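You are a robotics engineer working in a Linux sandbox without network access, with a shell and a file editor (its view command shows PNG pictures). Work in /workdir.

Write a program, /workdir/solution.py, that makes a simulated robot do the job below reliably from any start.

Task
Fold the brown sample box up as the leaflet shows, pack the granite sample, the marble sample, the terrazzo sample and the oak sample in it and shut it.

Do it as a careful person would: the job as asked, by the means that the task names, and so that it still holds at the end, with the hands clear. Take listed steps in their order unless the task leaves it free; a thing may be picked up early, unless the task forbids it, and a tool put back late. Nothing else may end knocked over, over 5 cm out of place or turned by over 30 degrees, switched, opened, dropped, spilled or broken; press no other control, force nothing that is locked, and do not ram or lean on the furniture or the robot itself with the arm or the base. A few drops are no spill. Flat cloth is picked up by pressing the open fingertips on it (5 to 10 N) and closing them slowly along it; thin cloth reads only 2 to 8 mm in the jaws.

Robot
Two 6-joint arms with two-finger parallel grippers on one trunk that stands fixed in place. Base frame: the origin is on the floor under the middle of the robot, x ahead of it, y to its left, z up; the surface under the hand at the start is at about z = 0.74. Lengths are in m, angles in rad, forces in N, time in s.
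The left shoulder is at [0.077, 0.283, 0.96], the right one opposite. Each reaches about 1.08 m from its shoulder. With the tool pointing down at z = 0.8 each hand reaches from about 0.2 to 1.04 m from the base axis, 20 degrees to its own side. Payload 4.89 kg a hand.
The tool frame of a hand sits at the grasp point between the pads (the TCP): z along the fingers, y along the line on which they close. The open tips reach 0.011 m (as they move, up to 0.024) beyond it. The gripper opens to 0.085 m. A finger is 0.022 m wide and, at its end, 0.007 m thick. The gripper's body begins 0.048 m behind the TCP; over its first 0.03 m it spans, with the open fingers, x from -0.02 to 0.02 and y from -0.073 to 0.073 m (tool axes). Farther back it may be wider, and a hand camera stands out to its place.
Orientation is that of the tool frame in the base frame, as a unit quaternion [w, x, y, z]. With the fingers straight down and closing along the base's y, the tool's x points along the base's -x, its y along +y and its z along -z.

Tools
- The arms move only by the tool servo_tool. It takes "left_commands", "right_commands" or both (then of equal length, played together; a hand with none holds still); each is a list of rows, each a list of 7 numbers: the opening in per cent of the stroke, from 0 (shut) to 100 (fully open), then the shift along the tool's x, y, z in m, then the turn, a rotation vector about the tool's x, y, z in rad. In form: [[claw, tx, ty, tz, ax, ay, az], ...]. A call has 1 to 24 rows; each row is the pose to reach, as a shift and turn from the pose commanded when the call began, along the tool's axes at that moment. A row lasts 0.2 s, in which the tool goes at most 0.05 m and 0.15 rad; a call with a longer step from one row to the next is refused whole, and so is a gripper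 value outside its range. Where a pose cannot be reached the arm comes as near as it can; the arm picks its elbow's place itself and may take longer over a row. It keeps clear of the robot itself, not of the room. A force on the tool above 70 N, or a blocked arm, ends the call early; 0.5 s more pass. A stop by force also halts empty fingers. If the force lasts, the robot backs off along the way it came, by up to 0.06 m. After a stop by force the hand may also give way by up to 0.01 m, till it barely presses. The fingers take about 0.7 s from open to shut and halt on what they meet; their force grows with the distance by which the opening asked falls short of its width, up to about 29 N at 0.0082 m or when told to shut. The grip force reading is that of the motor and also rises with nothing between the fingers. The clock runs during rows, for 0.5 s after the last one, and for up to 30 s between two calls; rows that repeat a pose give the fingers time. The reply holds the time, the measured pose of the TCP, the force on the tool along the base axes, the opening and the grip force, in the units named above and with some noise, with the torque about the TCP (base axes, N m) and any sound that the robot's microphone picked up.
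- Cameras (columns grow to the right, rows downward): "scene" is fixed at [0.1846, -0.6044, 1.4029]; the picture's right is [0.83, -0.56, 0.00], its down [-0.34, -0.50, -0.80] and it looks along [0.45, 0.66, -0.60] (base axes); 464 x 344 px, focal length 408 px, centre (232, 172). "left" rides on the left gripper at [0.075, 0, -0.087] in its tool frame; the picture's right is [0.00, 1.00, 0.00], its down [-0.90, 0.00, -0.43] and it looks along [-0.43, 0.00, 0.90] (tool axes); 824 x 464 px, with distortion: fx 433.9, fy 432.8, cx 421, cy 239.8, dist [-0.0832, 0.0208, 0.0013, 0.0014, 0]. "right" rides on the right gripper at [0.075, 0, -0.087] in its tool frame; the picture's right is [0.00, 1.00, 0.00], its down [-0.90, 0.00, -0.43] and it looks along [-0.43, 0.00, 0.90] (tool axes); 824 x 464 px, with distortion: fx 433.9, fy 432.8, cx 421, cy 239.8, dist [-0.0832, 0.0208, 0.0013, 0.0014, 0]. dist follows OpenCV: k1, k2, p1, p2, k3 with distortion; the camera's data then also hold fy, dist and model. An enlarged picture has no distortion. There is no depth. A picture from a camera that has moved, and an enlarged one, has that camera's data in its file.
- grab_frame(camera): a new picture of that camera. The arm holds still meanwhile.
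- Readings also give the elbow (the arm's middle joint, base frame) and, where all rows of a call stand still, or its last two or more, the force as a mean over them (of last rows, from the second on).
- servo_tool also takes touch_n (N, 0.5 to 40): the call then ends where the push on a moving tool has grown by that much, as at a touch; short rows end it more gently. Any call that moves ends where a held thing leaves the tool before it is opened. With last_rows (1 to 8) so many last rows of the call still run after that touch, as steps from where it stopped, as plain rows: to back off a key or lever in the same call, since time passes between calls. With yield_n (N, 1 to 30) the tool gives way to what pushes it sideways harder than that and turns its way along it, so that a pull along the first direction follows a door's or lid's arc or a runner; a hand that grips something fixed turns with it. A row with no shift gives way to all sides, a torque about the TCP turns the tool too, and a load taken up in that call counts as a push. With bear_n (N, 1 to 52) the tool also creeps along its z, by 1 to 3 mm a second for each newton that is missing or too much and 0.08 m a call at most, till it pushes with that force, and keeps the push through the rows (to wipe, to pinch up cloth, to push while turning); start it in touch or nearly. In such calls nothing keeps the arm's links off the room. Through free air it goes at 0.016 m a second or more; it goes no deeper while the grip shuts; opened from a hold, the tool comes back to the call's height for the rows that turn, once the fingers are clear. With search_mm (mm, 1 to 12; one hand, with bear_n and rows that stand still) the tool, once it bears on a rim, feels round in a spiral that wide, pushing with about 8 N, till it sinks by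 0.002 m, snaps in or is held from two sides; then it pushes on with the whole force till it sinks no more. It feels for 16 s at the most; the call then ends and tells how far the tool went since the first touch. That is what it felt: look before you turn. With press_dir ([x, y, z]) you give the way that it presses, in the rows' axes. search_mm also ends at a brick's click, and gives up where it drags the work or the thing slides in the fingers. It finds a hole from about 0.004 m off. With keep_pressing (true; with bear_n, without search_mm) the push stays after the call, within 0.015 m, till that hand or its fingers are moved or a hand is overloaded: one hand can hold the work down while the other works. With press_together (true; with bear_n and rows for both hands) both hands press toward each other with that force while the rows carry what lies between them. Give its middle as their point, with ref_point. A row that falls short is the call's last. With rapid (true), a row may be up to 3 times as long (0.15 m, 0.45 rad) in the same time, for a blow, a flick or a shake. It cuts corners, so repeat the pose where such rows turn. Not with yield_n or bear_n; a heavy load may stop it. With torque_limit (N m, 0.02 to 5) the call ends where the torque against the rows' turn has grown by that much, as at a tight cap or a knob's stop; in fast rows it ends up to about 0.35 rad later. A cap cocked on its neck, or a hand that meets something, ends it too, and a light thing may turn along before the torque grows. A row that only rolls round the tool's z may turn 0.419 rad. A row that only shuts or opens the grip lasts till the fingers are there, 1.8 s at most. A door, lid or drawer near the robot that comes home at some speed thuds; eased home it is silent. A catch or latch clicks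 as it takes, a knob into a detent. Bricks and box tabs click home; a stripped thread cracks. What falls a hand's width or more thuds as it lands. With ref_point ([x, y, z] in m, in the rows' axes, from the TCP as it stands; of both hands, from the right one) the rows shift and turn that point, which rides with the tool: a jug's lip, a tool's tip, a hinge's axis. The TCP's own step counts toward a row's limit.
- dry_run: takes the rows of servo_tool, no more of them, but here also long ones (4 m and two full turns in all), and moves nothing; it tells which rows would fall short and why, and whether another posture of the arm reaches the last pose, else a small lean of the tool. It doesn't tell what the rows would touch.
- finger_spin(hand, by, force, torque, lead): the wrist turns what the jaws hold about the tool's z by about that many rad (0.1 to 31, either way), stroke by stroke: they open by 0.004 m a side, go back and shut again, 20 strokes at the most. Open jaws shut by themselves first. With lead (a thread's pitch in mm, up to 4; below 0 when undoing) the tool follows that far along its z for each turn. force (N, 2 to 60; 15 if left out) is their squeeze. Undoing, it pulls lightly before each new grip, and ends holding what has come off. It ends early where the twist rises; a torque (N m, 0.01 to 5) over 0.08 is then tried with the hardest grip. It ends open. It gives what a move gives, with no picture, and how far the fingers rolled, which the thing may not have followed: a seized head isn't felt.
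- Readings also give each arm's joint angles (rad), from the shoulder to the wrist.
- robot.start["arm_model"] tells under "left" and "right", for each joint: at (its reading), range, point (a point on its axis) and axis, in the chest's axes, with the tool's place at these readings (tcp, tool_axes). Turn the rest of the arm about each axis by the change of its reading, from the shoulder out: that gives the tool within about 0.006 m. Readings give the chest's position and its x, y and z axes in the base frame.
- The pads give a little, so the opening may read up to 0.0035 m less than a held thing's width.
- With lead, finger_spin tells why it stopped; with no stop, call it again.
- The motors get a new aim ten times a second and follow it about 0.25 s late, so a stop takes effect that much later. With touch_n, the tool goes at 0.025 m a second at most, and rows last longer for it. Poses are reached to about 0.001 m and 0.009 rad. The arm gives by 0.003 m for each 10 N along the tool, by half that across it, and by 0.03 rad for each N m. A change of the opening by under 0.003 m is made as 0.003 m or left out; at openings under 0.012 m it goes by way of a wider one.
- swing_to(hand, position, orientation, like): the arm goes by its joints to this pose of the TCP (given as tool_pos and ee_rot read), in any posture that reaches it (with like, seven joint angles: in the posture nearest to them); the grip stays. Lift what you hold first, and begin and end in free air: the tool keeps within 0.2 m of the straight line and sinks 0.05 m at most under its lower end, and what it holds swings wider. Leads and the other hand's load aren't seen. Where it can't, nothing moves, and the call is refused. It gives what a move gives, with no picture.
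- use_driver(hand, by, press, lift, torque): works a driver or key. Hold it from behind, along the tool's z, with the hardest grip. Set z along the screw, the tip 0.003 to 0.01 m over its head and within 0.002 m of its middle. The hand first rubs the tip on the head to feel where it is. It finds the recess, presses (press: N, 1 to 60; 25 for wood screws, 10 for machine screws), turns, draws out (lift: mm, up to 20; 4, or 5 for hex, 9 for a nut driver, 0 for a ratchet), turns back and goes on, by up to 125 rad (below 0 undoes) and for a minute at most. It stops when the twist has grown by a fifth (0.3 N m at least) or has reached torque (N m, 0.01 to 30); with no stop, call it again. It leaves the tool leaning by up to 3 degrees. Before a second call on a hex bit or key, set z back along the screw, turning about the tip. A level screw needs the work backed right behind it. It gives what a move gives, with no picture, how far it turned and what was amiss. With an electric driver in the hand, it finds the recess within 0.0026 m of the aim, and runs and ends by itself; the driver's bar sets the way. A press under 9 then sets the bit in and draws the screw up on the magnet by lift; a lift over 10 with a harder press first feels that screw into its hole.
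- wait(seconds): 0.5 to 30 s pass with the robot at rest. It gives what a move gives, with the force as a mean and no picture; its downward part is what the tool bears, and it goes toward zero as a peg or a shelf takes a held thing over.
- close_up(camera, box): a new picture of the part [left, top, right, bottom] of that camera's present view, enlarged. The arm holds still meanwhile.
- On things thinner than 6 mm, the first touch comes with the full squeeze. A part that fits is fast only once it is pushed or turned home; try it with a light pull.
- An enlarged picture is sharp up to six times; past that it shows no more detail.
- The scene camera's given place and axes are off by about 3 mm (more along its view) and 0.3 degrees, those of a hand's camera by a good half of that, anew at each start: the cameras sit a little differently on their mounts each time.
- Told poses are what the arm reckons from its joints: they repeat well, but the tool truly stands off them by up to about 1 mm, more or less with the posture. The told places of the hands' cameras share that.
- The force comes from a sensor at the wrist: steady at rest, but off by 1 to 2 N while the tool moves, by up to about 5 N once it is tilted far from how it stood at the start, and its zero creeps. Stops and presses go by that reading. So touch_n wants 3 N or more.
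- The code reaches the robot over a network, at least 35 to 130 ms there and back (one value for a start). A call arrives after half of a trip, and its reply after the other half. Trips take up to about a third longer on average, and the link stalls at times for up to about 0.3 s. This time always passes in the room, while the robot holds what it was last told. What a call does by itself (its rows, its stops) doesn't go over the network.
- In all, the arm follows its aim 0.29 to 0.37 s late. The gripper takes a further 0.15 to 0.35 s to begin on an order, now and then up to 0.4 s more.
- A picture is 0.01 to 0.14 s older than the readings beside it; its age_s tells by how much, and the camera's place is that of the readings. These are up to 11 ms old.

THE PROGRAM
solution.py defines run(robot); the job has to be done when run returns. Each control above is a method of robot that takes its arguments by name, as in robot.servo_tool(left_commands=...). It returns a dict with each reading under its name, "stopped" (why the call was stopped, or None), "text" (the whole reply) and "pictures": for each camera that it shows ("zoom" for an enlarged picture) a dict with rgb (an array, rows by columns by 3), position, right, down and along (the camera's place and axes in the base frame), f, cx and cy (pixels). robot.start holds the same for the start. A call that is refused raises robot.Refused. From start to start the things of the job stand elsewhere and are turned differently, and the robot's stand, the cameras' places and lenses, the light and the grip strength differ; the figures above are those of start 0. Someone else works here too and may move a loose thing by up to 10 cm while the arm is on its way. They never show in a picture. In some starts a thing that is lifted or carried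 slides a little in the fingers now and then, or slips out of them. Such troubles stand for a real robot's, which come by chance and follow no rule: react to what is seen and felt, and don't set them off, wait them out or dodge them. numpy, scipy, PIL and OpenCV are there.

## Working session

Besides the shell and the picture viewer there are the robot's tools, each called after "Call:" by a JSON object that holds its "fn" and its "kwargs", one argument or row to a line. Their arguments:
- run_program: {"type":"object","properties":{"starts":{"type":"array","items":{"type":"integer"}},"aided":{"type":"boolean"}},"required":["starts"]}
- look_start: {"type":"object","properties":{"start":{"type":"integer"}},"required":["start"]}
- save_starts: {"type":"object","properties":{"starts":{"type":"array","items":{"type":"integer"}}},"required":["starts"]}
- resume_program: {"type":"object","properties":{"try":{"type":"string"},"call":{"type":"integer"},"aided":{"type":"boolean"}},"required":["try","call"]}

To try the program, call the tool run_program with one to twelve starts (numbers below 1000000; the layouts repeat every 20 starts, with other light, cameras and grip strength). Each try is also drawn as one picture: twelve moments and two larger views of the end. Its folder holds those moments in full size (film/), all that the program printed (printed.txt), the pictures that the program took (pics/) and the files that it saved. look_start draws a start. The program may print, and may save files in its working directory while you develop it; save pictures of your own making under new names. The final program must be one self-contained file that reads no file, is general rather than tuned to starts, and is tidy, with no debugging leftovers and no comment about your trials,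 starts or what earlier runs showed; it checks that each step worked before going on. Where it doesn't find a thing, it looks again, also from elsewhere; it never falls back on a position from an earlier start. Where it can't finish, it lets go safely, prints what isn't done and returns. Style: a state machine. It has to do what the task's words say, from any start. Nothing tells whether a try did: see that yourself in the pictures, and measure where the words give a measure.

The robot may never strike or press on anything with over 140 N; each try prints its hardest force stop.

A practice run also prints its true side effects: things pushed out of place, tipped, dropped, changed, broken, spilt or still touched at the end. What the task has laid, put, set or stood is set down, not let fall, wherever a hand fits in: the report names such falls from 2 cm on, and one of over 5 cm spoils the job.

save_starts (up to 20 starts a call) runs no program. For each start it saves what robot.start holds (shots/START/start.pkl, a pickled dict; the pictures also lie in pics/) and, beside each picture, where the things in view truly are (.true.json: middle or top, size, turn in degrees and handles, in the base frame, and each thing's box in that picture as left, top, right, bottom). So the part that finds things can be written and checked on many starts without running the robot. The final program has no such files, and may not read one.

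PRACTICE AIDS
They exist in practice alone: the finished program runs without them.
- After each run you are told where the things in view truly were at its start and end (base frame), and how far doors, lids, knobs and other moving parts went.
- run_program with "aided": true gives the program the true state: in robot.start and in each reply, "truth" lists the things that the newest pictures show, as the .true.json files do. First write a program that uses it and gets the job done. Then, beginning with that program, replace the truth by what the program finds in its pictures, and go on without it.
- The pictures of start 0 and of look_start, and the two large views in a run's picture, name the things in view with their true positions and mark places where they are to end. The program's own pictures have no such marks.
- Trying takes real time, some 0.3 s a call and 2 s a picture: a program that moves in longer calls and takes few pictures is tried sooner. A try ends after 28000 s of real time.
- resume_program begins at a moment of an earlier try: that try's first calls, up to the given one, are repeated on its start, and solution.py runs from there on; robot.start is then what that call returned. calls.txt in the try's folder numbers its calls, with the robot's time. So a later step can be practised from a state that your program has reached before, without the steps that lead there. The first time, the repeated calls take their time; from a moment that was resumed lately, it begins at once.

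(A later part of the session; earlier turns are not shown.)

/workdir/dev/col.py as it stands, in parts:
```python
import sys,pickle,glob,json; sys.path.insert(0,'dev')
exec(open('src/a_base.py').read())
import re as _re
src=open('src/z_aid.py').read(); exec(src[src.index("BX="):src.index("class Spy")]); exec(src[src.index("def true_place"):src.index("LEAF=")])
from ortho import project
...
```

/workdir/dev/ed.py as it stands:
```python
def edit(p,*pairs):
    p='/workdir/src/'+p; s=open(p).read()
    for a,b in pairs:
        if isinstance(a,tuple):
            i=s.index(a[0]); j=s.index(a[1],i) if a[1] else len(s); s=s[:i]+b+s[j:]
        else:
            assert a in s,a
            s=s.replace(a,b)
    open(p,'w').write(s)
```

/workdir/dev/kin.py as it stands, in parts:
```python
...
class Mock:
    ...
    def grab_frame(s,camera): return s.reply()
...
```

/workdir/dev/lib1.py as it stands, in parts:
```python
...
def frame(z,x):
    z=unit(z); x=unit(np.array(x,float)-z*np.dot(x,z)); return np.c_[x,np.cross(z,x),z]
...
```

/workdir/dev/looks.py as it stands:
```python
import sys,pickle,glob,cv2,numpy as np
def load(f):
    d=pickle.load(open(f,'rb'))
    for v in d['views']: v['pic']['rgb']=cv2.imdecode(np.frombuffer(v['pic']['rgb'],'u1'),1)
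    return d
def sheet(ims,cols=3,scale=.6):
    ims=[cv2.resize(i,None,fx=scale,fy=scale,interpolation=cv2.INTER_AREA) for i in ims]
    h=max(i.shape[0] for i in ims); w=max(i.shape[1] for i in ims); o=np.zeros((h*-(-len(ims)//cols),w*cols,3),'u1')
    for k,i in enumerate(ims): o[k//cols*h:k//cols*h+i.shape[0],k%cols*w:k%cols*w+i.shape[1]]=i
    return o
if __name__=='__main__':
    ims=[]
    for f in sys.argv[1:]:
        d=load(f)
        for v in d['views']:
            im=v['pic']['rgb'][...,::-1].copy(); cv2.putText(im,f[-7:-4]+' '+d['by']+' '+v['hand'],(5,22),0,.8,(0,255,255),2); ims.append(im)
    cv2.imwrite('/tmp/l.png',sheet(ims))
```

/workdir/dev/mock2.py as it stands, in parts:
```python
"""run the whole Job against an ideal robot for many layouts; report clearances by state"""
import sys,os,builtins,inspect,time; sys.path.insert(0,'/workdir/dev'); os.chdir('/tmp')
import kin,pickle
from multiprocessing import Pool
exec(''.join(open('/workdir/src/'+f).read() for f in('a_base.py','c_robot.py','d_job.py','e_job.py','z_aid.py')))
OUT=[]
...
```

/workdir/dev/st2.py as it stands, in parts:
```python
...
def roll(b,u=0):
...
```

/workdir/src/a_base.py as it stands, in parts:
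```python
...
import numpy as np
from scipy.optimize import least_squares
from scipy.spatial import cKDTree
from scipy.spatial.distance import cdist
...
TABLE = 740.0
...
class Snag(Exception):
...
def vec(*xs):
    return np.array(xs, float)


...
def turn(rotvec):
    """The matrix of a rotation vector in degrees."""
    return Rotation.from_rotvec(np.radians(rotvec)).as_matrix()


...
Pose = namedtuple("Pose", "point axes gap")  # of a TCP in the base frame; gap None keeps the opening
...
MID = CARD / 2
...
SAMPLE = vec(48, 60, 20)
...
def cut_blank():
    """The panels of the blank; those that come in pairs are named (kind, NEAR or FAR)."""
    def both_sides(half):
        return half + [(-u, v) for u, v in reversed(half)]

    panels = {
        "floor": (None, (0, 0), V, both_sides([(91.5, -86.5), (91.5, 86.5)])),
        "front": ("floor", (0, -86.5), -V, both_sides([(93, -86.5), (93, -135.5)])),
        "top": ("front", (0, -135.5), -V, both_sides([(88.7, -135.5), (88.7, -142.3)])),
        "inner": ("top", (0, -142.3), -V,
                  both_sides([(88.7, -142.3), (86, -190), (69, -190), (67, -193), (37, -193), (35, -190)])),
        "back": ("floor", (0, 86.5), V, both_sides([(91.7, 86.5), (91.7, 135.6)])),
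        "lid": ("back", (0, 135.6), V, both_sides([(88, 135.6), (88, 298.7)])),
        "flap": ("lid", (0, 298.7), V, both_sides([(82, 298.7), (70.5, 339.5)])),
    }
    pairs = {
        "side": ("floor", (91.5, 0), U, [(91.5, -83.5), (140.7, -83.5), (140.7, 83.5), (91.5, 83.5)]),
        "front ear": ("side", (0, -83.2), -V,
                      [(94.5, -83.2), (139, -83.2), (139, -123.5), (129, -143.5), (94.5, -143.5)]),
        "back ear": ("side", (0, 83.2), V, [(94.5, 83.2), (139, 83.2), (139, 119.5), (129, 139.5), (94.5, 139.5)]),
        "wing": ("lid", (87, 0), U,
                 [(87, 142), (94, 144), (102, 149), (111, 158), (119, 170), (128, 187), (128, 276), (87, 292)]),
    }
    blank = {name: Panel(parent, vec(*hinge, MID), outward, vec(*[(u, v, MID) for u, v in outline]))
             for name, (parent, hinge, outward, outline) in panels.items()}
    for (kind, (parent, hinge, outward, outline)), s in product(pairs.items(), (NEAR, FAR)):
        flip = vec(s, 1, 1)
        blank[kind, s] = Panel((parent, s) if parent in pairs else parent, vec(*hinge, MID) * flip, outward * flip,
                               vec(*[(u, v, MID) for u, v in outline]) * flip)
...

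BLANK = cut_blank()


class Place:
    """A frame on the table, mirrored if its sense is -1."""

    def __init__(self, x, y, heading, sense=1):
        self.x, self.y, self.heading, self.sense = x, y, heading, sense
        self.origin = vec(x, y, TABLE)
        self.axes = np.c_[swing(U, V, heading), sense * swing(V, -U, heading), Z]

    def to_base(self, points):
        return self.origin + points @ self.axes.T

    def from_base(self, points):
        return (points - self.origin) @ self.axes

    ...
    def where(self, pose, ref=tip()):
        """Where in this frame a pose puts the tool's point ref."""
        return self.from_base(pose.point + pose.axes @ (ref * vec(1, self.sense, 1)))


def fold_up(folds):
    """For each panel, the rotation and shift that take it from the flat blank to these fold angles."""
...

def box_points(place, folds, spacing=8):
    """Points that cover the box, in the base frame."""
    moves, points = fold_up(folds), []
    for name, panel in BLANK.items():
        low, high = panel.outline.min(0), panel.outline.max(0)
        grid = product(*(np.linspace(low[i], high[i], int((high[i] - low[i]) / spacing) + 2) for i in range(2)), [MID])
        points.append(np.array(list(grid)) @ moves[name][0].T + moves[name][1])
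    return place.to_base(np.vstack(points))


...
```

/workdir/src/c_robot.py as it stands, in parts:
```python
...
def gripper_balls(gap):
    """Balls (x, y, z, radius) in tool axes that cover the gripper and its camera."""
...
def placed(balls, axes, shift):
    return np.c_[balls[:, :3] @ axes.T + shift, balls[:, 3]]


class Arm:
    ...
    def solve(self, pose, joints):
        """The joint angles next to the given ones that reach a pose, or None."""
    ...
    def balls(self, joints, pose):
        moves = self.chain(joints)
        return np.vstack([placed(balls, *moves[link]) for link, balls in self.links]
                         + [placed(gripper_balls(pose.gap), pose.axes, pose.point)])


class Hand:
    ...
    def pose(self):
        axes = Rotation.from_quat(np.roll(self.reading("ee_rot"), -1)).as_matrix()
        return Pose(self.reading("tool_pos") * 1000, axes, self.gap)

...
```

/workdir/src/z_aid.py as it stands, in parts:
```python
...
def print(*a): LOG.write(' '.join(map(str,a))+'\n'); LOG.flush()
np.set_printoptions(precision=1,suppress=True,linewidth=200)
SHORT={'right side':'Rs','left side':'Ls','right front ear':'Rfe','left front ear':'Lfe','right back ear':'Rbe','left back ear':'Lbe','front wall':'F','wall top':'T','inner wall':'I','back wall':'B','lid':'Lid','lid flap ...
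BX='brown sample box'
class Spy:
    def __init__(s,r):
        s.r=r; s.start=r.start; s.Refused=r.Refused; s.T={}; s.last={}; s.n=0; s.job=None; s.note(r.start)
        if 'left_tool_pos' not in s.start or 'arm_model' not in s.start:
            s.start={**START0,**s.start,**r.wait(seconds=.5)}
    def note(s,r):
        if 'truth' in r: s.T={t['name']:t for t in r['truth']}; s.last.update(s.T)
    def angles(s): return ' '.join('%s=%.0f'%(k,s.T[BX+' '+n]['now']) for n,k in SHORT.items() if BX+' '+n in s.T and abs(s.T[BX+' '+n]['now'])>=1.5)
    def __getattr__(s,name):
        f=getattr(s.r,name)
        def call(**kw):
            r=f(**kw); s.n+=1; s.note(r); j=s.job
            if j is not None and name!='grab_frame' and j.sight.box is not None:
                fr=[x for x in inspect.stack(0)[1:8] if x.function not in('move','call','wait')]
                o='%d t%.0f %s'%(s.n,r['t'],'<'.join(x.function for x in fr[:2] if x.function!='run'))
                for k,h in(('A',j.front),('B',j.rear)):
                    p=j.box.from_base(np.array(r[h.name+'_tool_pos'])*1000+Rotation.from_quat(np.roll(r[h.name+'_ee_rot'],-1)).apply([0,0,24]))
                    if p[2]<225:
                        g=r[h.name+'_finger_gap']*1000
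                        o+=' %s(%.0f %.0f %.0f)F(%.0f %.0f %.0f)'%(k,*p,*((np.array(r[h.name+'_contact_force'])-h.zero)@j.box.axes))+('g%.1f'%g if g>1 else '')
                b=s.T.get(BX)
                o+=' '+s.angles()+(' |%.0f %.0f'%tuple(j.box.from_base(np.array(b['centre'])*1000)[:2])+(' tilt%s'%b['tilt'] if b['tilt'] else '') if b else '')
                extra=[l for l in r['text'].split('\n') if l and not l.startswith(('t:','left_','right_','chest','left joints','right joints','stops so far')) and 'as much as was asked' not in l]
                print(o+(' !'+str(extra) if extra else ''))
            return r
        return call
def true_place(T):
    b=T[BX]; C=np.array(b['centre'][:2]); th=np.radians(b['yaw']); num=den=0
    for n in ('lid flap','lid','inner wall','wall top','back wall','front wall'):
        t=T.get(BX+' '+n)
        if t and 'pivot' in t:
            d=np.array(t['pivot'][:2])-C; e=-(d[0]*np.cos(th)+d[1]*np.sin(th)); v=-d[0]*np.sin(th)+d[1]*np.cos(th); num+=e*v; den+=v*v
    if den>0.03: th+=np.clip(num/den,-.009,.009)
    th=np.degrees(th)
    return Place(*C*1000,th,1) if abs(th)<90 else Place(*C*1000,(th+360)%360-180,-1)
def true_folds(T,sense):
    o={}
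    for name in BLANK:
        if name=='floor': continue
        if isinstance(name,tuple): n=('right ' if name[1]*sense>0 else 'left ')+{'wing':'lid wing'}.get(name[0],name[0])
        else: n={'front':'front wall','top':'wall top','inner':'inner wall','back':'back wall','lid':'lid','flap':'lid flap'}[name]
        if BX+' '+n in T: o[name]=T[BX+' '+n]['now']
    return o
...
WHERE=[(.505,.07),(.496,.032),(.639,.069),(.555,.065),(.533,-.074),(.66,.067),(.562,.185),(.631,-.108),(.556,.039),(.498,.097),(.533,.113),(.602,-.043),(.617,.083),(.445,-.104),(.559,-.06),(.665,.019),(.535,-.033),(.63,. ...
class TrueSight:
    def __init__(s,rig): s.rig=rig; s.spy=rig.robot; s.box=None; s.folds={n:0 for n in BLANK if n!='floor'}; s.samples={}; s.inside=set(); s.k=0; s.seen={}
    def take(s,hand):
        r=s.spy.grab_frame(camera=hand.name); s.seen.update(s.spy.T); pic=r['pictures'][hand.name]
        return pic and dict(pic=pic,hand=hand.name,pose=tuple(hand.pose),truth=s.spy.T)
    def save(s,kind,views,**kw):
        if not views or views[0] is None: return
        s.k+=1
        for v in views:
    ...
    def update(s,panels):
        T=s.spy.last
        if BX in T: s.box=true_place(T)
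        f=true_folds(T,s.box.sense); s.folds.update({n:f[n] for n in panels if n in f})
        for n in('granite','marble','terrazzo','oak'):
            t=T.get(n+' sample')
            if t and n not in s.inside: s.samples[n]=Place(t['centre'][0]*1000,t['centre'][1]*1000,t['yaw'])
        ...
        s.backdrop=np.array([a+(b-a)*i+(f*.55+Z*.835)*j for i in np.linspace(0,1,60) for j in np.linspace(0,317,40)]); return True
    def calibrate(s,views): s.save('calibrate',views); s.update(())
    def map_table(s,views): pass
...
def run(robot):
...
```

View /tmp/l.png

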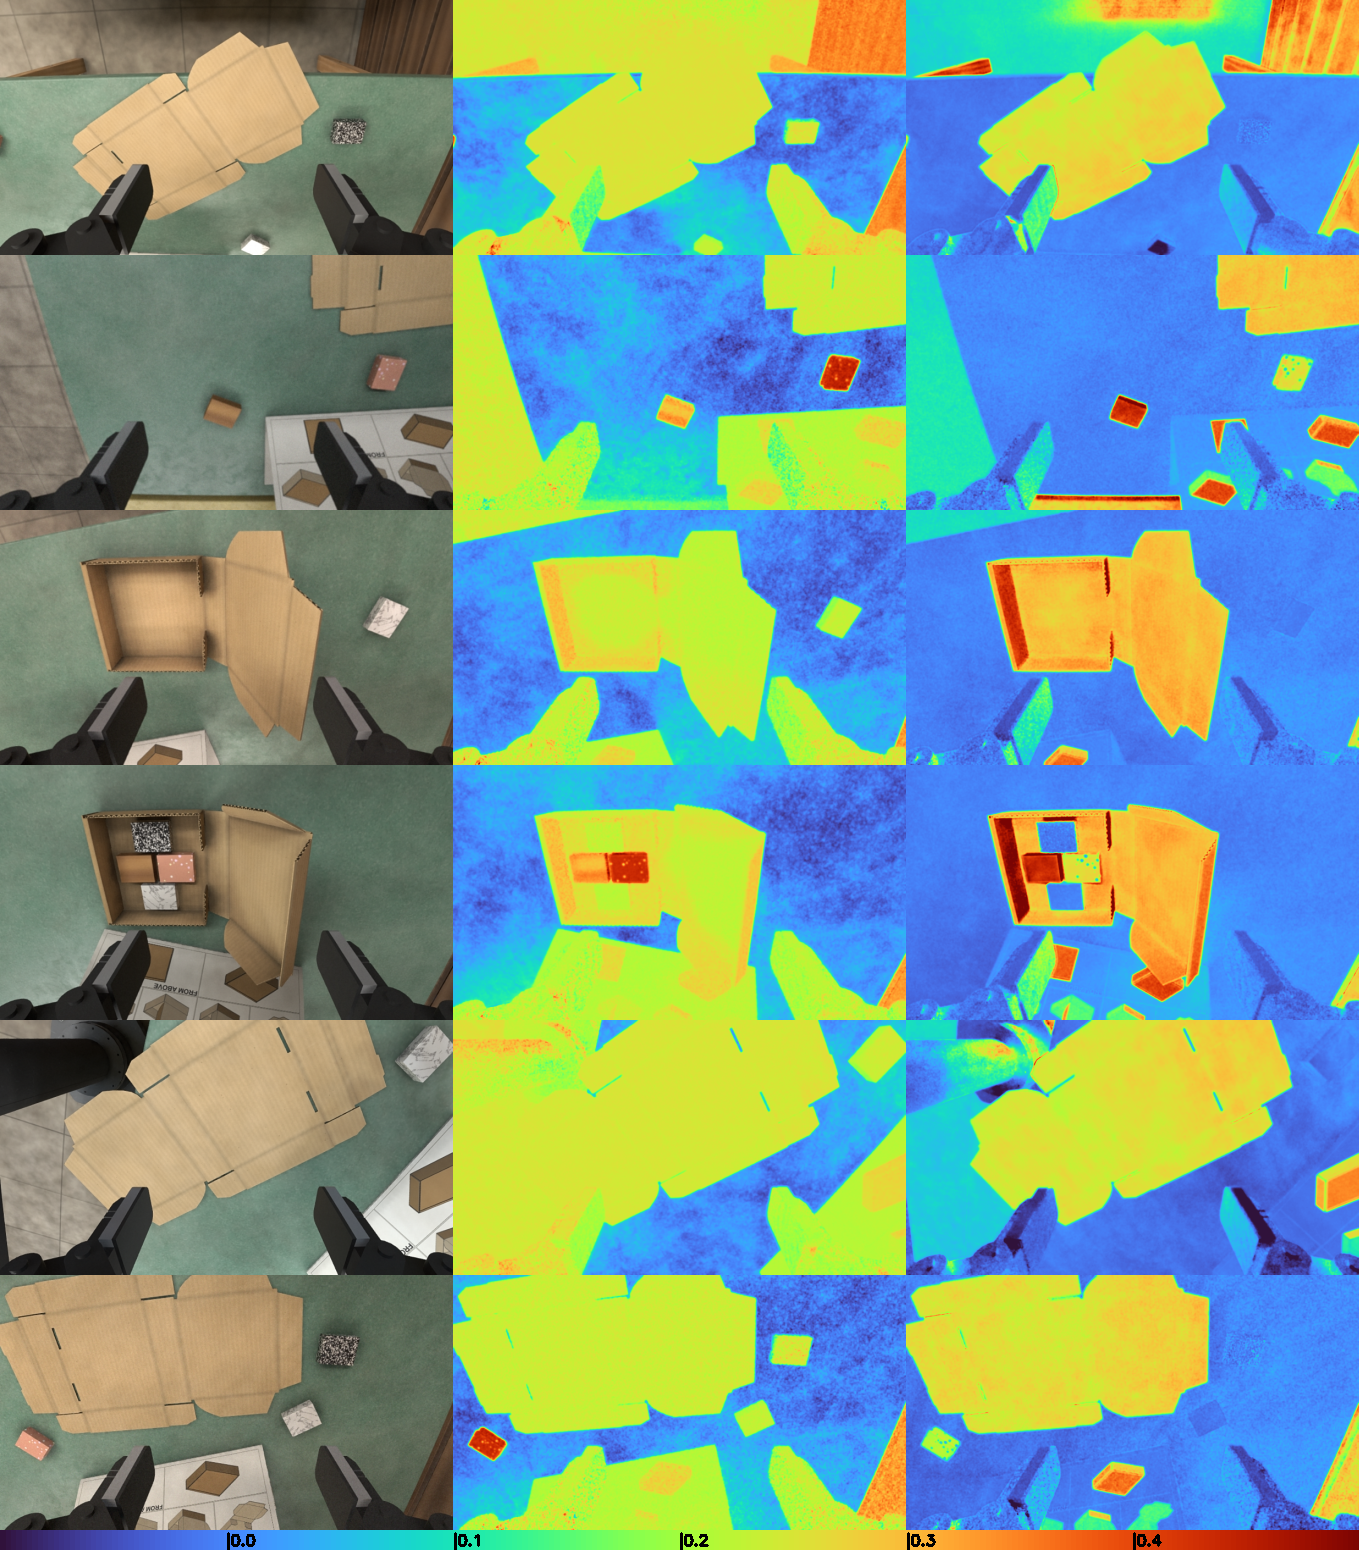

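```bash
cd /workdir; python3 - <<'E'
import sys; sys.path.insert(0,'dev')
from ed import edit
edit('a_base.py',
("""    return Rotation.from_rotvec(np.radians(rotvec)).as_matrix()""","""    return cv2.Rodrigues(np.radians(rotvec))[0]"""),
("""        "inner": ("top", (0, -142.3), -V,
                  both_sides([(88.7, -142.3), (86, -190), (69, -190), (67, -193), (37, -193), (35, -190)])),
""","""        "inner": ("top", (0, -142.3), -V, both_sides([(88.7, -142.3), (86, -190)])),
"""),
("""        "wing": ("lid", (87, 0), U,""","""        "tab": ("inner", (0, -190), -V, [(69, -190), (67, -193), (37, -193), (35, -190)]),
        "wing": ("lid", (87, 0), U,"""),
("""BLANK = cut_blank()
""","""BLANK = cut_blank()
CREASES = [name for name in BLANK if name != "floor" and name[0] != "tab"]
"""),
("from scipy.optimize import least_squares\n",""),
("""def box_points(place""",'''def box_solids(place, folds):
    """The corners of each panel, in the base frame."""
    moves = fold_up(folds)
    return [place.to_base(np.vstack([panel.outline - Z * MID, panel.outline + Z * MID]) @ moves[name][0].T + moves[name][1])
            for name, panel in BLANK.items()]


def sample_solids(place):
    return [place.to_base(np.array(list(product((-0.5, 0.5), (-0.5, 0.5), (0, 1)))) * SAMPLE)]


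def box_points(place'''),
("""    def __init__(self, x, y, heading, sense=1):
        self.x, self.y, self.heading, self.sense = x, y, heading, sense
        self.origin = vec(x, y, TABLE)""","""    def __init__(self, x, y, heading, sense=1, height=0):
        self.x, self.y, self.heading, self.sense = x, y, heading, sense
        self.origin = vec(x, y, TABLE + height)"""))
edit('z_aid.py',("    for name in BLANK:\n        if name=='floor': continue\n","    for name in CREASES:\n"),("{n:0 for n in BLANK if n!='floor'}","dict.fromkeys(CREASES,0)"))
E
cat > src/b_vision.py <<'E'
# ------------------------------------------------------------------ seeing

def pick(image, pixels):
    """The values of an image at a table of pixels; 0 outside it."""
    return cv2.remap(image, np.float32(pixels), None, cv2.INTER_LINEAR)


def vote(value, width):
    """Evidence from -1 (surely not) to 1 (surely so)."""
    return np.float32(np.clip(value / width, -1, 1))


class Camera:
    """What has been learnt of a hand's camera."""

    def __init__(self):
        self.offset = np.zeros(6)  # shift and turn on its mount
        self.cast = None


class View:
    """A picture freed of distortion, with the hues of its pixels.

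    red is -0.25 on the green table and 0 on card and grey things; warm is 0.3 on card
    and 0 on the table and grey things.
    """

    HUES = vec([0.9, 0.43], [-1.33, 0.47], [0.43, -0.9])

    def __init__(self, picture, camera, arms):
        self.camera = camera
        self.position = np.array(picture["position"]) * 1000
        self.axes = Rotation.from_matrix(np.array([picture[k] for k in ("right", "down", "along")]).T).as_matrix()
        f, cx, cy = (picture[k] for k in ("f", "cx", "cy"))
        self.focal, self.centre, self.shape = 0.94 * f, vec(cx, cy), picture["rgb"].shape[:2]
        lens = vec([f, 0, cx], [0, picture.get("fy", f), cy], [0, 0, 1])
        pinhole = vec([self.focal, 0, cx], [0, self.focal, cy], [0, 0, 1])
        source, _ = cv2.initUndistortRectifyMap(lens, picture.get("dist"), None, pinhole, self.shape[::-1], cv2.CV_32FC2)
        light = np.log(cv2.GaussianBlur(np.float32(picture["rgb"]), (0, 0), 0.8) + 4)
        hue = np.float32(light @ self.HUES)
        if camera.cast is None:
            table = hue[..., 0] < np.percentile(hue[..., 0], (5, 90)).mean()
            camera.cast = np.float32([np.median(hue[~table, 0]), np.median(hue[table, 1])])
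        self.red, self.warm = np.moveaxis(pick(hue - camera.cast, source), 2, 0)
        self.light = pick(light[..., 1], source)
        self.clear = np.uint8(pick(np.ones(self.shape), source) > 0.999)
        for ball in arms:
            depth = (ball[:3] - self.position) @ self.axes[:, 2]
            if depth > ball[3] + 15:
                centre = tuple(map(int, self.project(ball[:3])))
                cv2.circle(self.clear, centre, int(self.focal * (1.15 * ball[3] + 1) / depth + 4), 0, -1)
        self.card = vote(self.warm - 0.17, 0.1) * self.clear * (self.red < 0.09)
        self.thing = vote(self.red + 0.095, 0.07) * self.clear

    def project(self, points):
        shift, twist = np.split(self.camera.offset, 2)
        local = (points - self.position - self.axes @ shift) @ (self.axes @ turn(twist))
        return self.centre + self.focal * local[..., :2] / np.maximum(local[..., 2:], 10)

    def hulls(self, solids):
        """The pixels of the corners of convex solids, and for each solid the corners round its outline."""
        pixels, ends = self.project(np.vstack(solids)), np.cumsum([0] + [len(solid) for solid in solids])
        return pixels, [a + cv2.convexHull(np.float32(pixels[a:b]), returnPoints=False)[:, 0]
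                        for a, b in zip(ends, ends[1:])]

    def cover(self, solids):
        """The mask of the pixels that solids cover."""
        pixels, hulls = self.hulls(solids)
        mask = np.zeros(self.shape, np.uint8)
        for hull in hulls:
            cv2.fillConvexPoly(mask, np.int32(pixels[hull] * 16), 1, shift=4)
        return mask

    def match(self, solids, layer, reach):
        """Look across the solids' outline for the layer's nearest edge, every few pixels.

        Gives a function that tells by how many pixels such solids miss the edges found,
        and the number of places where an edge should have shown.
        """
        pixels, hulls = self.hulls(solids)
        marks = [(a, b, (i + 0.5) / count) for hull in hulls for a, b in zip(hull, np.roll(hull, -1))
                 for count in [min(80, int(np.linalg.norm(pixels[b] - pixels[a]) / 5))] for i in range(count)]
        a, b, share = (np.array(column) for column in zip(*marks or [(0, 1, 0)]))
        along = pixels[b] - pixels[a]
        spots = pixels[a] + along * share[:, None]
        normals = along[:, ::-1] * vec(1, -1) / (np.linalg.norm(along, axis=1, keepdims=True) + 1e-9)
        steps = np.arange(-reach - 3, reach + 4)
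        across = spots[:, None] + normals[:, None] * steps[:, None]
        profile = pick(layer, across)
        due = ~pick(self.cover(solids), across)[:, reach + 5:reach + 9].any(1) & profile[:, [reach, reach + 6]].all(1)
        window = np.lib.stride_tricks.sliding_window_view(profile, 8, axis=1)
        edge = (window[..., 3] > 0) & (window[..., 4] <= 0) & (window[..., :3].mean(2) > 0.5) & (window[..., 5:].mean(2) < -0.5)
        offsets = np.where(edge, steps[3:-4] + window[..., 3] / (abs(window[..., 3] - window[..., 4]) + 1e-9), np.inf)
        offset = offsets[np.arange(len(spots)), np.abs(offsets).argmin(1)]
        keep = due & np.isfinite(offset)
        a, b, share, normals = a[keep], b[keep], share[keep, None], normals[keep]
        found = spots[keep] + normals * offset[keep, None]

        def misses(moved):
            corners = self.project(np.vstack(moved))
            return ((corners[a] * (1 - share) + corners[b] * share - found) * normals).sum(1)

        return misses, due.sum()


def fit_outline(layers, solids_of, guess, spread, reaches=(14, 10, 7, 5, 3, 3)):
    """Adjust values, within about their spread, till the outline of their solids lies on the edges in the views.

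    Gives the values and, for each view, at how many places the outline fits and at how many it should.
    """
    change = np.zeros(len(guess))
    for reach in reaches:
        matches = [view.match(solids_of(guess + change * spread), layer, reach) for view, layer in layers.items()]

        def misses(at):
            solids = solids_of(guess + at * spread)
            return np.concatenate([miss(solids) for miss, _ in matches])

        now = misses(change)
        slopes = np.array([misses(change + 0.01 * e) - now for e in np.eye(len(guess))]) / 0.01
        weights = 0.15 / (1 + (now / (0.35 * reach)) ** 2)
        change -= np.linalg.solve(slopes * weights @ slopes.T + np.eye(len(guess)), slopes @ (weights * now) + change)
    solids = solids_of(guess + change * spread)
    return guess + change * spread, np.array([((np.abs(miss(solids)) < 2.2).sum(), due) for miss, due in matches])


class Sight:
    """What is known of the box, the samples and the leaflet behind them."""

    def __init__(self, rig):
        self.rig = rig
        self.cameras = {hand: Camera() for hand in rig.hands}
        self.box = None
        self.folds = dict.fromkeys(CREASES, 0)
        self.samples = {}
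        self.leaflet = np.zeros((0, 3))

    def take(self, hand):
        picture = self.rig.robot.grab_frame(camera=hand.name)["pictures"][hand.name]
        other, = (h for h in self.rig.hands if h is not hand)
        arms = np.vstack([placed(gripper_balls(hand.gap), hand.pose.axes, hand.pose.point),
                          other.arm.balls(other.joints, other.pose)])
        return View(picture, self.cameras[hand], arms)

    # ---- the box

    def search_box(self, views, centre, span, step, turns):
        """The place, on a grid and with one of these (heading, sense), where the box covers most card."""
        steps = np.arange(-span, span + 1, step)
        grid = np.array([(centre[0] + x, centre[1] + y, 0) for x, y in product(steps, steps)])
        layers = {view: cv2.blur(view.card, (step // 2 + 1,) * 2) for view in views}
        found = []
        for heading, sense in turns:
            points = grid[:, None] + box_points(Place(0, 0, heading, sense), self.folds, 35)
            scores = sum(pick(layer, view.project(points)).sum(1) for view, layer in layers.items())
            found.append((scores.max(), *grid[scores.argmax(), :2], heading, sense))
        return Place(*max(found)[1:])

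    def relocate(self, views, span, twist):
        for span, step, twist, pace in ((span, 15, twist, 7), (16, 4, 6, 1.5)):
            turns = [(self.box.heading + t, self.box.sense) for t in np.arange(-twist, twist + 1, pace)]
            self.box = self.search_box(views, self.box.origin, span, step, turns)

    def scan_folds(self, views, panels):
        """Try each of these folds at all angles, alone and against the next, for the box that covers most card."""
        def score(folds):
            solids = box_solids(self.box, folds)
            covered = sum(cv2.sumElems(cv2.bitwise_and(v.card, v.card, mask=v.cover(solids)))[0] for v in views)
            return covered - sum(8 * min(abs(folds[name] - expected[name]), 40) for name in panels)

        expected = dict(self.folds)
        for _, name in product(range(2), panels):
            children = [child for child in panels if BLANK[child].parent == name]
            trials = [self.folds]
            for angle, against in product(range(0, 100, 6), [[]] + [children] * bool(children)):
                bent = {child: np.clip(self.folds[child] + self.folds[name] - angle, 0, 105) for child in against}
                trials.append({**self.folds, name: angle, **bent})
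            self.folds = max(trials, key=score)

    def fit_box(self, views, panels=(), cameras=()):
        """Measure the box's place, these folds and the mounts of these cameras; tell how well each view fits."""
        def solids_of(values):
            for camera, offset in zip(cameras, values[3 + len(CREASES):].reshape(-1, 6)):
                camera.offset = offset
            return box_solids(Place(*values[:3], self.box.sense), dict(zip(CREASES, values[3:])))

        guess = np.r_[self.box.x, self.box.y, self.box.heading, [self.folds[n] for n in CREASES], np.zeros(6 * len(cameras))]
        slack = [8 if name in panels else 3 if self.folds[name] > 5 else 0.5 for name in CREASES]
        spread = np.r_[10, 10, 4, slack, [1.2, 1.2, 1.6, 0.15, 0.15, 0.15] * len(cameras)]
        values, counts = fit_outline({view: view.card for view in views}, solids_of, guess, spread)
        self.box = Place(*values[:3], self.box.sense)
        self.folds.update({name: angle for name, angle in zip(CREASES, values[3:]) if name in panels})
        return (counts[:, 0] + 1) / (counts[:, 1] + 8)

    def find_blank(self, views):
        self.box = self.search_box(views, (560, 0), 300, 20, product(range(-90, 90, 9), (1, -1)))
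        self.relocate(views, 15, 7)
        return self.fit_box(views).max() > 0.6

    def calibrate(self, views):
        return self.fit_box(views, cameras=list(self.cameras.values())).min() > 0.6

    def follow(self, views, panels):
        """Measure the box anew, wherever near it has got to; tell whether it was found."""
        box, folds = self.box, self.folds
        for span in (0, 135):
            self.box, self.folds = box, dict(folds)
            if span:
                self.relocate(views, span, 42)
            self.fit_box(views)
            self.scan_folds(views, panels)
            if self.fit_box(views, panels).mean() > 0.65:
                return True
        self.box, self.folds = box, folds
        return False
E
cat > dev/vt.py <<'E'
"""offline test of the vision on look*.pkl"""
import sys,pickle,glob,time,os; sys.path.insert(0,'/workdir/dev'); os.chdir('/workdir')
from multiprocessing import Pool
import looks
exec(''.join(open('/workdir/src/'+f).read()+'\n' for f in('a_base.py','b_vision.py','c_robot.py')))
cv2.setNumThreads(1)
src=open('src/z_aid.py').read(); exec(src[src.index("SHORT="):src.index("class Spy")]); exec(src[src.index("def true_place"):src.index("class TrueSight")])
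np.set_printoptions(precision=1,suppress=True,linewidth=200)
def sn(n): return n[0].replace('front ear','fe').replace('back ear','be')[:2]+'NF'[n[1]>0] if isinstance(n,tuple) else n[:2]
class R: hands=['left','right']
def mk(s,v):
    p=Pose(*v['pose']); return View(v['pic'],s.cameras[v['hand']],v['arms'] if 'arms' in v else placed(gripper_balls(p.gap),p.axes,p.point))
def draw(v,solids,layer):
    im=np.uint8(np.clip(np.exp(v.light)[...,None]*.6+np.dstack([-layer,0*layer,layer]).clip(0)*70,0,255)).copy()
    px,hs=v.hulls(solids)
    for h in hs: cv2.polylines(im,[np.int32(px[h]*16)],True,(0,255,0),1,cv2.LINE_AA,4)
    return im
def truth(d):
    T={}
    for v in d['views']: T.update(v['truth'])
    return T
def err(s,T):
    if BX not in T: return np.zeros(3),{}
    b=true_place(T); f=true_folds(T,b.sense)
    return np.r_[b.from_base(s.box.origin)[:2],s.box.heading-b.heading],f
def one(run):
    out=[]; s=Sight(R); E=[]
    for f in sorted(glob.glob('runs/%s/look*.pkl'%run)):
        d=looks.load(f); vs=[mk(s,v) for v in d['views']]; T=truth(d); t=time.time(); pn=d.get('panels',[])
        q=[]; fb=Sight.fit_box
        s.fit_box=lambda *a,**k: (q.append(fb(s,*a,**k)),q[-1])[1]
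        if d['kind']=='survey': ok=s.find_blank(vs)
        elif d['kind']=='calibrate': ok=s.calibrate(vs)
        elif d['kind']=='follow':
            s.folds={n:d['folds'][n] for n in CREASES}; ok=s.follow(vs,pn)
        else: continue
        e,tf=err(s,T); fe={n:s.folds[n]-tf[n] for n in pn if n in tf}; E.append(e)
        bad=not ok or np.abs(e[:2]).max()>2 or abs(e[2])>1 or any(abs(x)>5 for x in fe.values()) or len(q)>2
        if bad or VERB: out.append('%s %s %s %s e%s q%s %s %.1fs'%(run[2:],f[-7:-4],d['kind'][0]+str(len(vs)),'' if ok else 'LOST',e,np.int32(q[-1]*100),' '.join('%s=%.0f%+.0f'%(sn(n),tf[n],x) for n,x in fe.items()),time.time()-t)+(' RELOC' if len(q)>2 else ''))
        if f[-7:-4] in SHOW: cv2.imwrite('/tmp/v%s.png'%f[-7:-4],looks.sheet([draw(v,box_solids(s.box,s.folds),v.card) for v in vs],2,1))
    E=np.array(E); out.append('%s mean %s sd %s cams %s'%(run,E.mean(0),E.std(0),[c.offset for c in s.cameras.values()]))
    return '\n'.join(out)
VERB='-v' in sys.argv; SHOW=[a[1:] for a in sys.argv if a.startswith('@')]
if __name__=='__main__':
    with Pool(2) as p:
        for o in p.imap(one,[a for a in sys.argv[1:] if a[0] not in '-@']): print(o)
E
export OMP_NUM_THREADS=1 OPENBLAS_NUM_THREADS=1; time python3 dev/vt.py 034_start12 -v @003 @023 @041
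```

```text
4_start12 001 s4  e[0.3 1.  0.3] q[74 82 89 85]  3.3s
4_start12 002 c6  e[-0.2  0.5  0.2] q[87 95 74 73 94 88]  0.8s
4_start12 003 f2  e[-0.2  0.5  0.1] q[76 83] siN=0-1 5.0s
4_start12 004 f1  e[-0.2  0.7  0.1] q[72]  0.5s
4_start12 005 f2  e[-0.3  0.1  0.2] q[76 84]  4.9s
4_start12 006 f1  e[-0.2  1.   0.1] q[73]  0.5s
4_start12 007 f2  e[-0.   0.4  0.2] q[77 87] siN=78+0 4.9s
4_start12 008 f2  e[-0.2  0.4  0.1] q[78 87] siN=78+0 feN=-0+0 feF=-0+0 beF=-0+0 beN=-0+0 17.6s
4_start12 009 f1  e[-0.3  0.3  0.2] q[73]  0.5s
4_start12 010 f1  e[-0.1  0.6  0.1] q[81]  0.5s
4_start12 011 f1  e[ 0.5 -0.3  0. ] q[72]  0.5s
4_start12 012 f1 LOST e[0.2 1.1 0.5] q[5]  1.2s RELOC
4_start12 013 f2  e[0.2 0.6 0.2] q[79 88] siN=78+0 feN=89-1 feF=89-1 beF=88+1 beN=89-1 17.6s
4_start12 014 f2  e[0.2 0.4 0.2] q[78 88] fr=0+0 to=0-1 in=-0-0 11.3s
4_start12 015 f1  e[ 0.5  0.2 -0. ] q[76]  0.5s
4_start12 016 f2  e[ 0.1 -0.7  0.2] q[77 88] fr=44-1 to=1+3 in=24-1 11.3s
4_start12 017 f2  e[ 0.3 -0.7  0.2] q[77 88] fr=44-1 to=1+1 in=24+2 11.2s
4_start12 018 f1  e[ 0.9 -0.3  0.2] q[77]  0.5s
4_start12 019 f2  e[-0.2 -0.3  0.1] q[80 89] fr=90-0 to=83+3 in=96-4 11.2s
4_start12 020 f2  e[-0.6 -0.4  0.1] q[81 90] ba=-0+0 li=0-0 7.0s
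4_start12 021 f1  e[0.  0.2 0.5] q[72]  0.5s
4_start12 022 f2  e[ 0.6 -0.5  0.2] q[88 91] ba=43-0 li=24+0 7.0s
4_start12 023 f2  e[ 0.5 -0.4  0.3] q[89 90] ba=43+0 li=24-0 wiF=0-0 wiN=0-1 13.5s
4_start12 024 f1  e[ 0.7 -0.7 -0.1] q[70] ba=42+0 3.8s
4_start12 025 f1  e[ 0.4 -0.8 -0.3] q[68] ba=42+1 3.8s
4_start12 026 f2  e[-0.2 -0.5  0.2] q[97 93] ba=42+1 li=23-1 wiF=62-0 wiN=62+0 13.4s
4_start12 027 f2  e[-0.2 -0.5  0.2] q[97 93] ba=42+1 li=23-2 fl=1+1 11.1s
4_start12 028 f1  e[ 0.  -0.   0.1] q[78] ba=41+2 3.8s
4_start12 029 f1  e[-0.4 -0.8  0.2] q[85]  0.5s
4_start12 030 f2  e[ 0.1 -0.2  0.2] q[97 93] ba=39+1 li=24-1 fl=61+0 11.2s
4_start12 031 f2  e[ 0.1 -0.   0.2] q[97 93] ba=39+1 li=24-1 7.0s
4_start12 033 f2  e[-0.2 -0.3  0.1] q[97 93] ba=37+1 li=24-2 7.2s
4_start12 035 f2  e[ 0.1 -0.1  0.1] q[97 93] ba=37+1 li=24-1 7.2s
4_start12 037 f2  e[-0.  -0.9  0.1] q[97 92] ba=37+1 li=24-1 7.1s
4_start12 039 f2  e[ 0.  -0.7  0.1] q[98 92] ba=37+1 li=24-1 7.1s
4_start12 040 f2  e[ 0.2 -0.4  0.1] q[97 92] ba=37+1 li=24-1 7.1s
4_start12 041 f2  e[-0.1 -0.7  0. ] q[96 95] ba=90-1 li=53+1 7.0s
4_start12 042 f2  e[-0.1 -0.8  0. ] q[96 95] ba=90-1 li=53+1 fl=61-1 11.3s
4_start12 043 f2  e[-0.4 -0.6  0. ] q[97 94] ba=90-1 li=76+0 fl=96-1 11.4s
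4_start12 044 f2  e[-0.3 -0.6 -0. ] q[97 95] li=76+0 2.8s
4_start12 045 f2  e[ 0.2 -0.6  0.1] q[95 97] li=93-3 2.8s
034_start12 mean [ 0.  -0.1  0.1] sd [0.3 0.6 0.1] cams [array([-0.6,  1.5, -2.1, -0.1, -0. ,  0.1]), array([ 1.1, -1.5,  0.6,  0.1,  0. , -0.1])]
real	4m22.394s
user	4m21.242s
sys	0m0.949s
```

```bash
cd /workdir; export OMP_NUM_THREADS=1 OPENBLAS_NUM_THREADS=1; cat > /tmp/t.py <<'E'
import sys; sys.argv=['x']; sys.path.insert(0,'/workdir/dev')
from vt import *
import cProfile,pstats
s=Sight(R); L=lambda k:[mk(s,v) for v in looks.load('runs/034_start12/look%03d.pkl'%k)['views']]
s.find_blank(L(1)); s.calibrate(L(2)); vs=L(3)
p=cProfile.Profile(); p.runcall(s.follow,vs,['back','lid']); pstats.Stats(p).sort_stats('tottime').print_stats(6)
v=vs[0]; S=3
im=cv2.resize(np.uint8(np.clip(np.exp(v.light)[...,None]*.7+np.dstack([-v.card,0*v.card,v.card]).clip(0)*60,0,255)),None,fx=S,fy=S,interpolation=cv2.INTER_CUBIC)
px,hs=v.hulls(box_solids(s.box,s.folds))
for h in hs: cv2.polylines(im,[np.int32((px[h]*S+(S-1)/2)*16)],True,(0,255,0),1,cv2.LINE_AA,4)
cv2.imwrite('/tmp/l.png',im[20:1000,180:2050])
E
python3 /tmp/t.py | grep -v "^$" | cut -c1-150
```

```text
         698291 function calls (697883 primitive calls) in 7.313 seconds
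   Ordered by: internal time
   List reduced from 144 to 6 due to restriction <6>
   ncalls  tottime  percall  cumtime  percall filename:lineno(function)
      212    5.958    0.028    5.958    0.028 {bitwise_and}
     6612    0.193    0.000    0.193    0.000 {Rodrigues}
      348    0.107    0.000    0.708    0.002 <string>:180(fold_up)
     4420    0.074    0.000    0.074    0.000 {convexHull}
```

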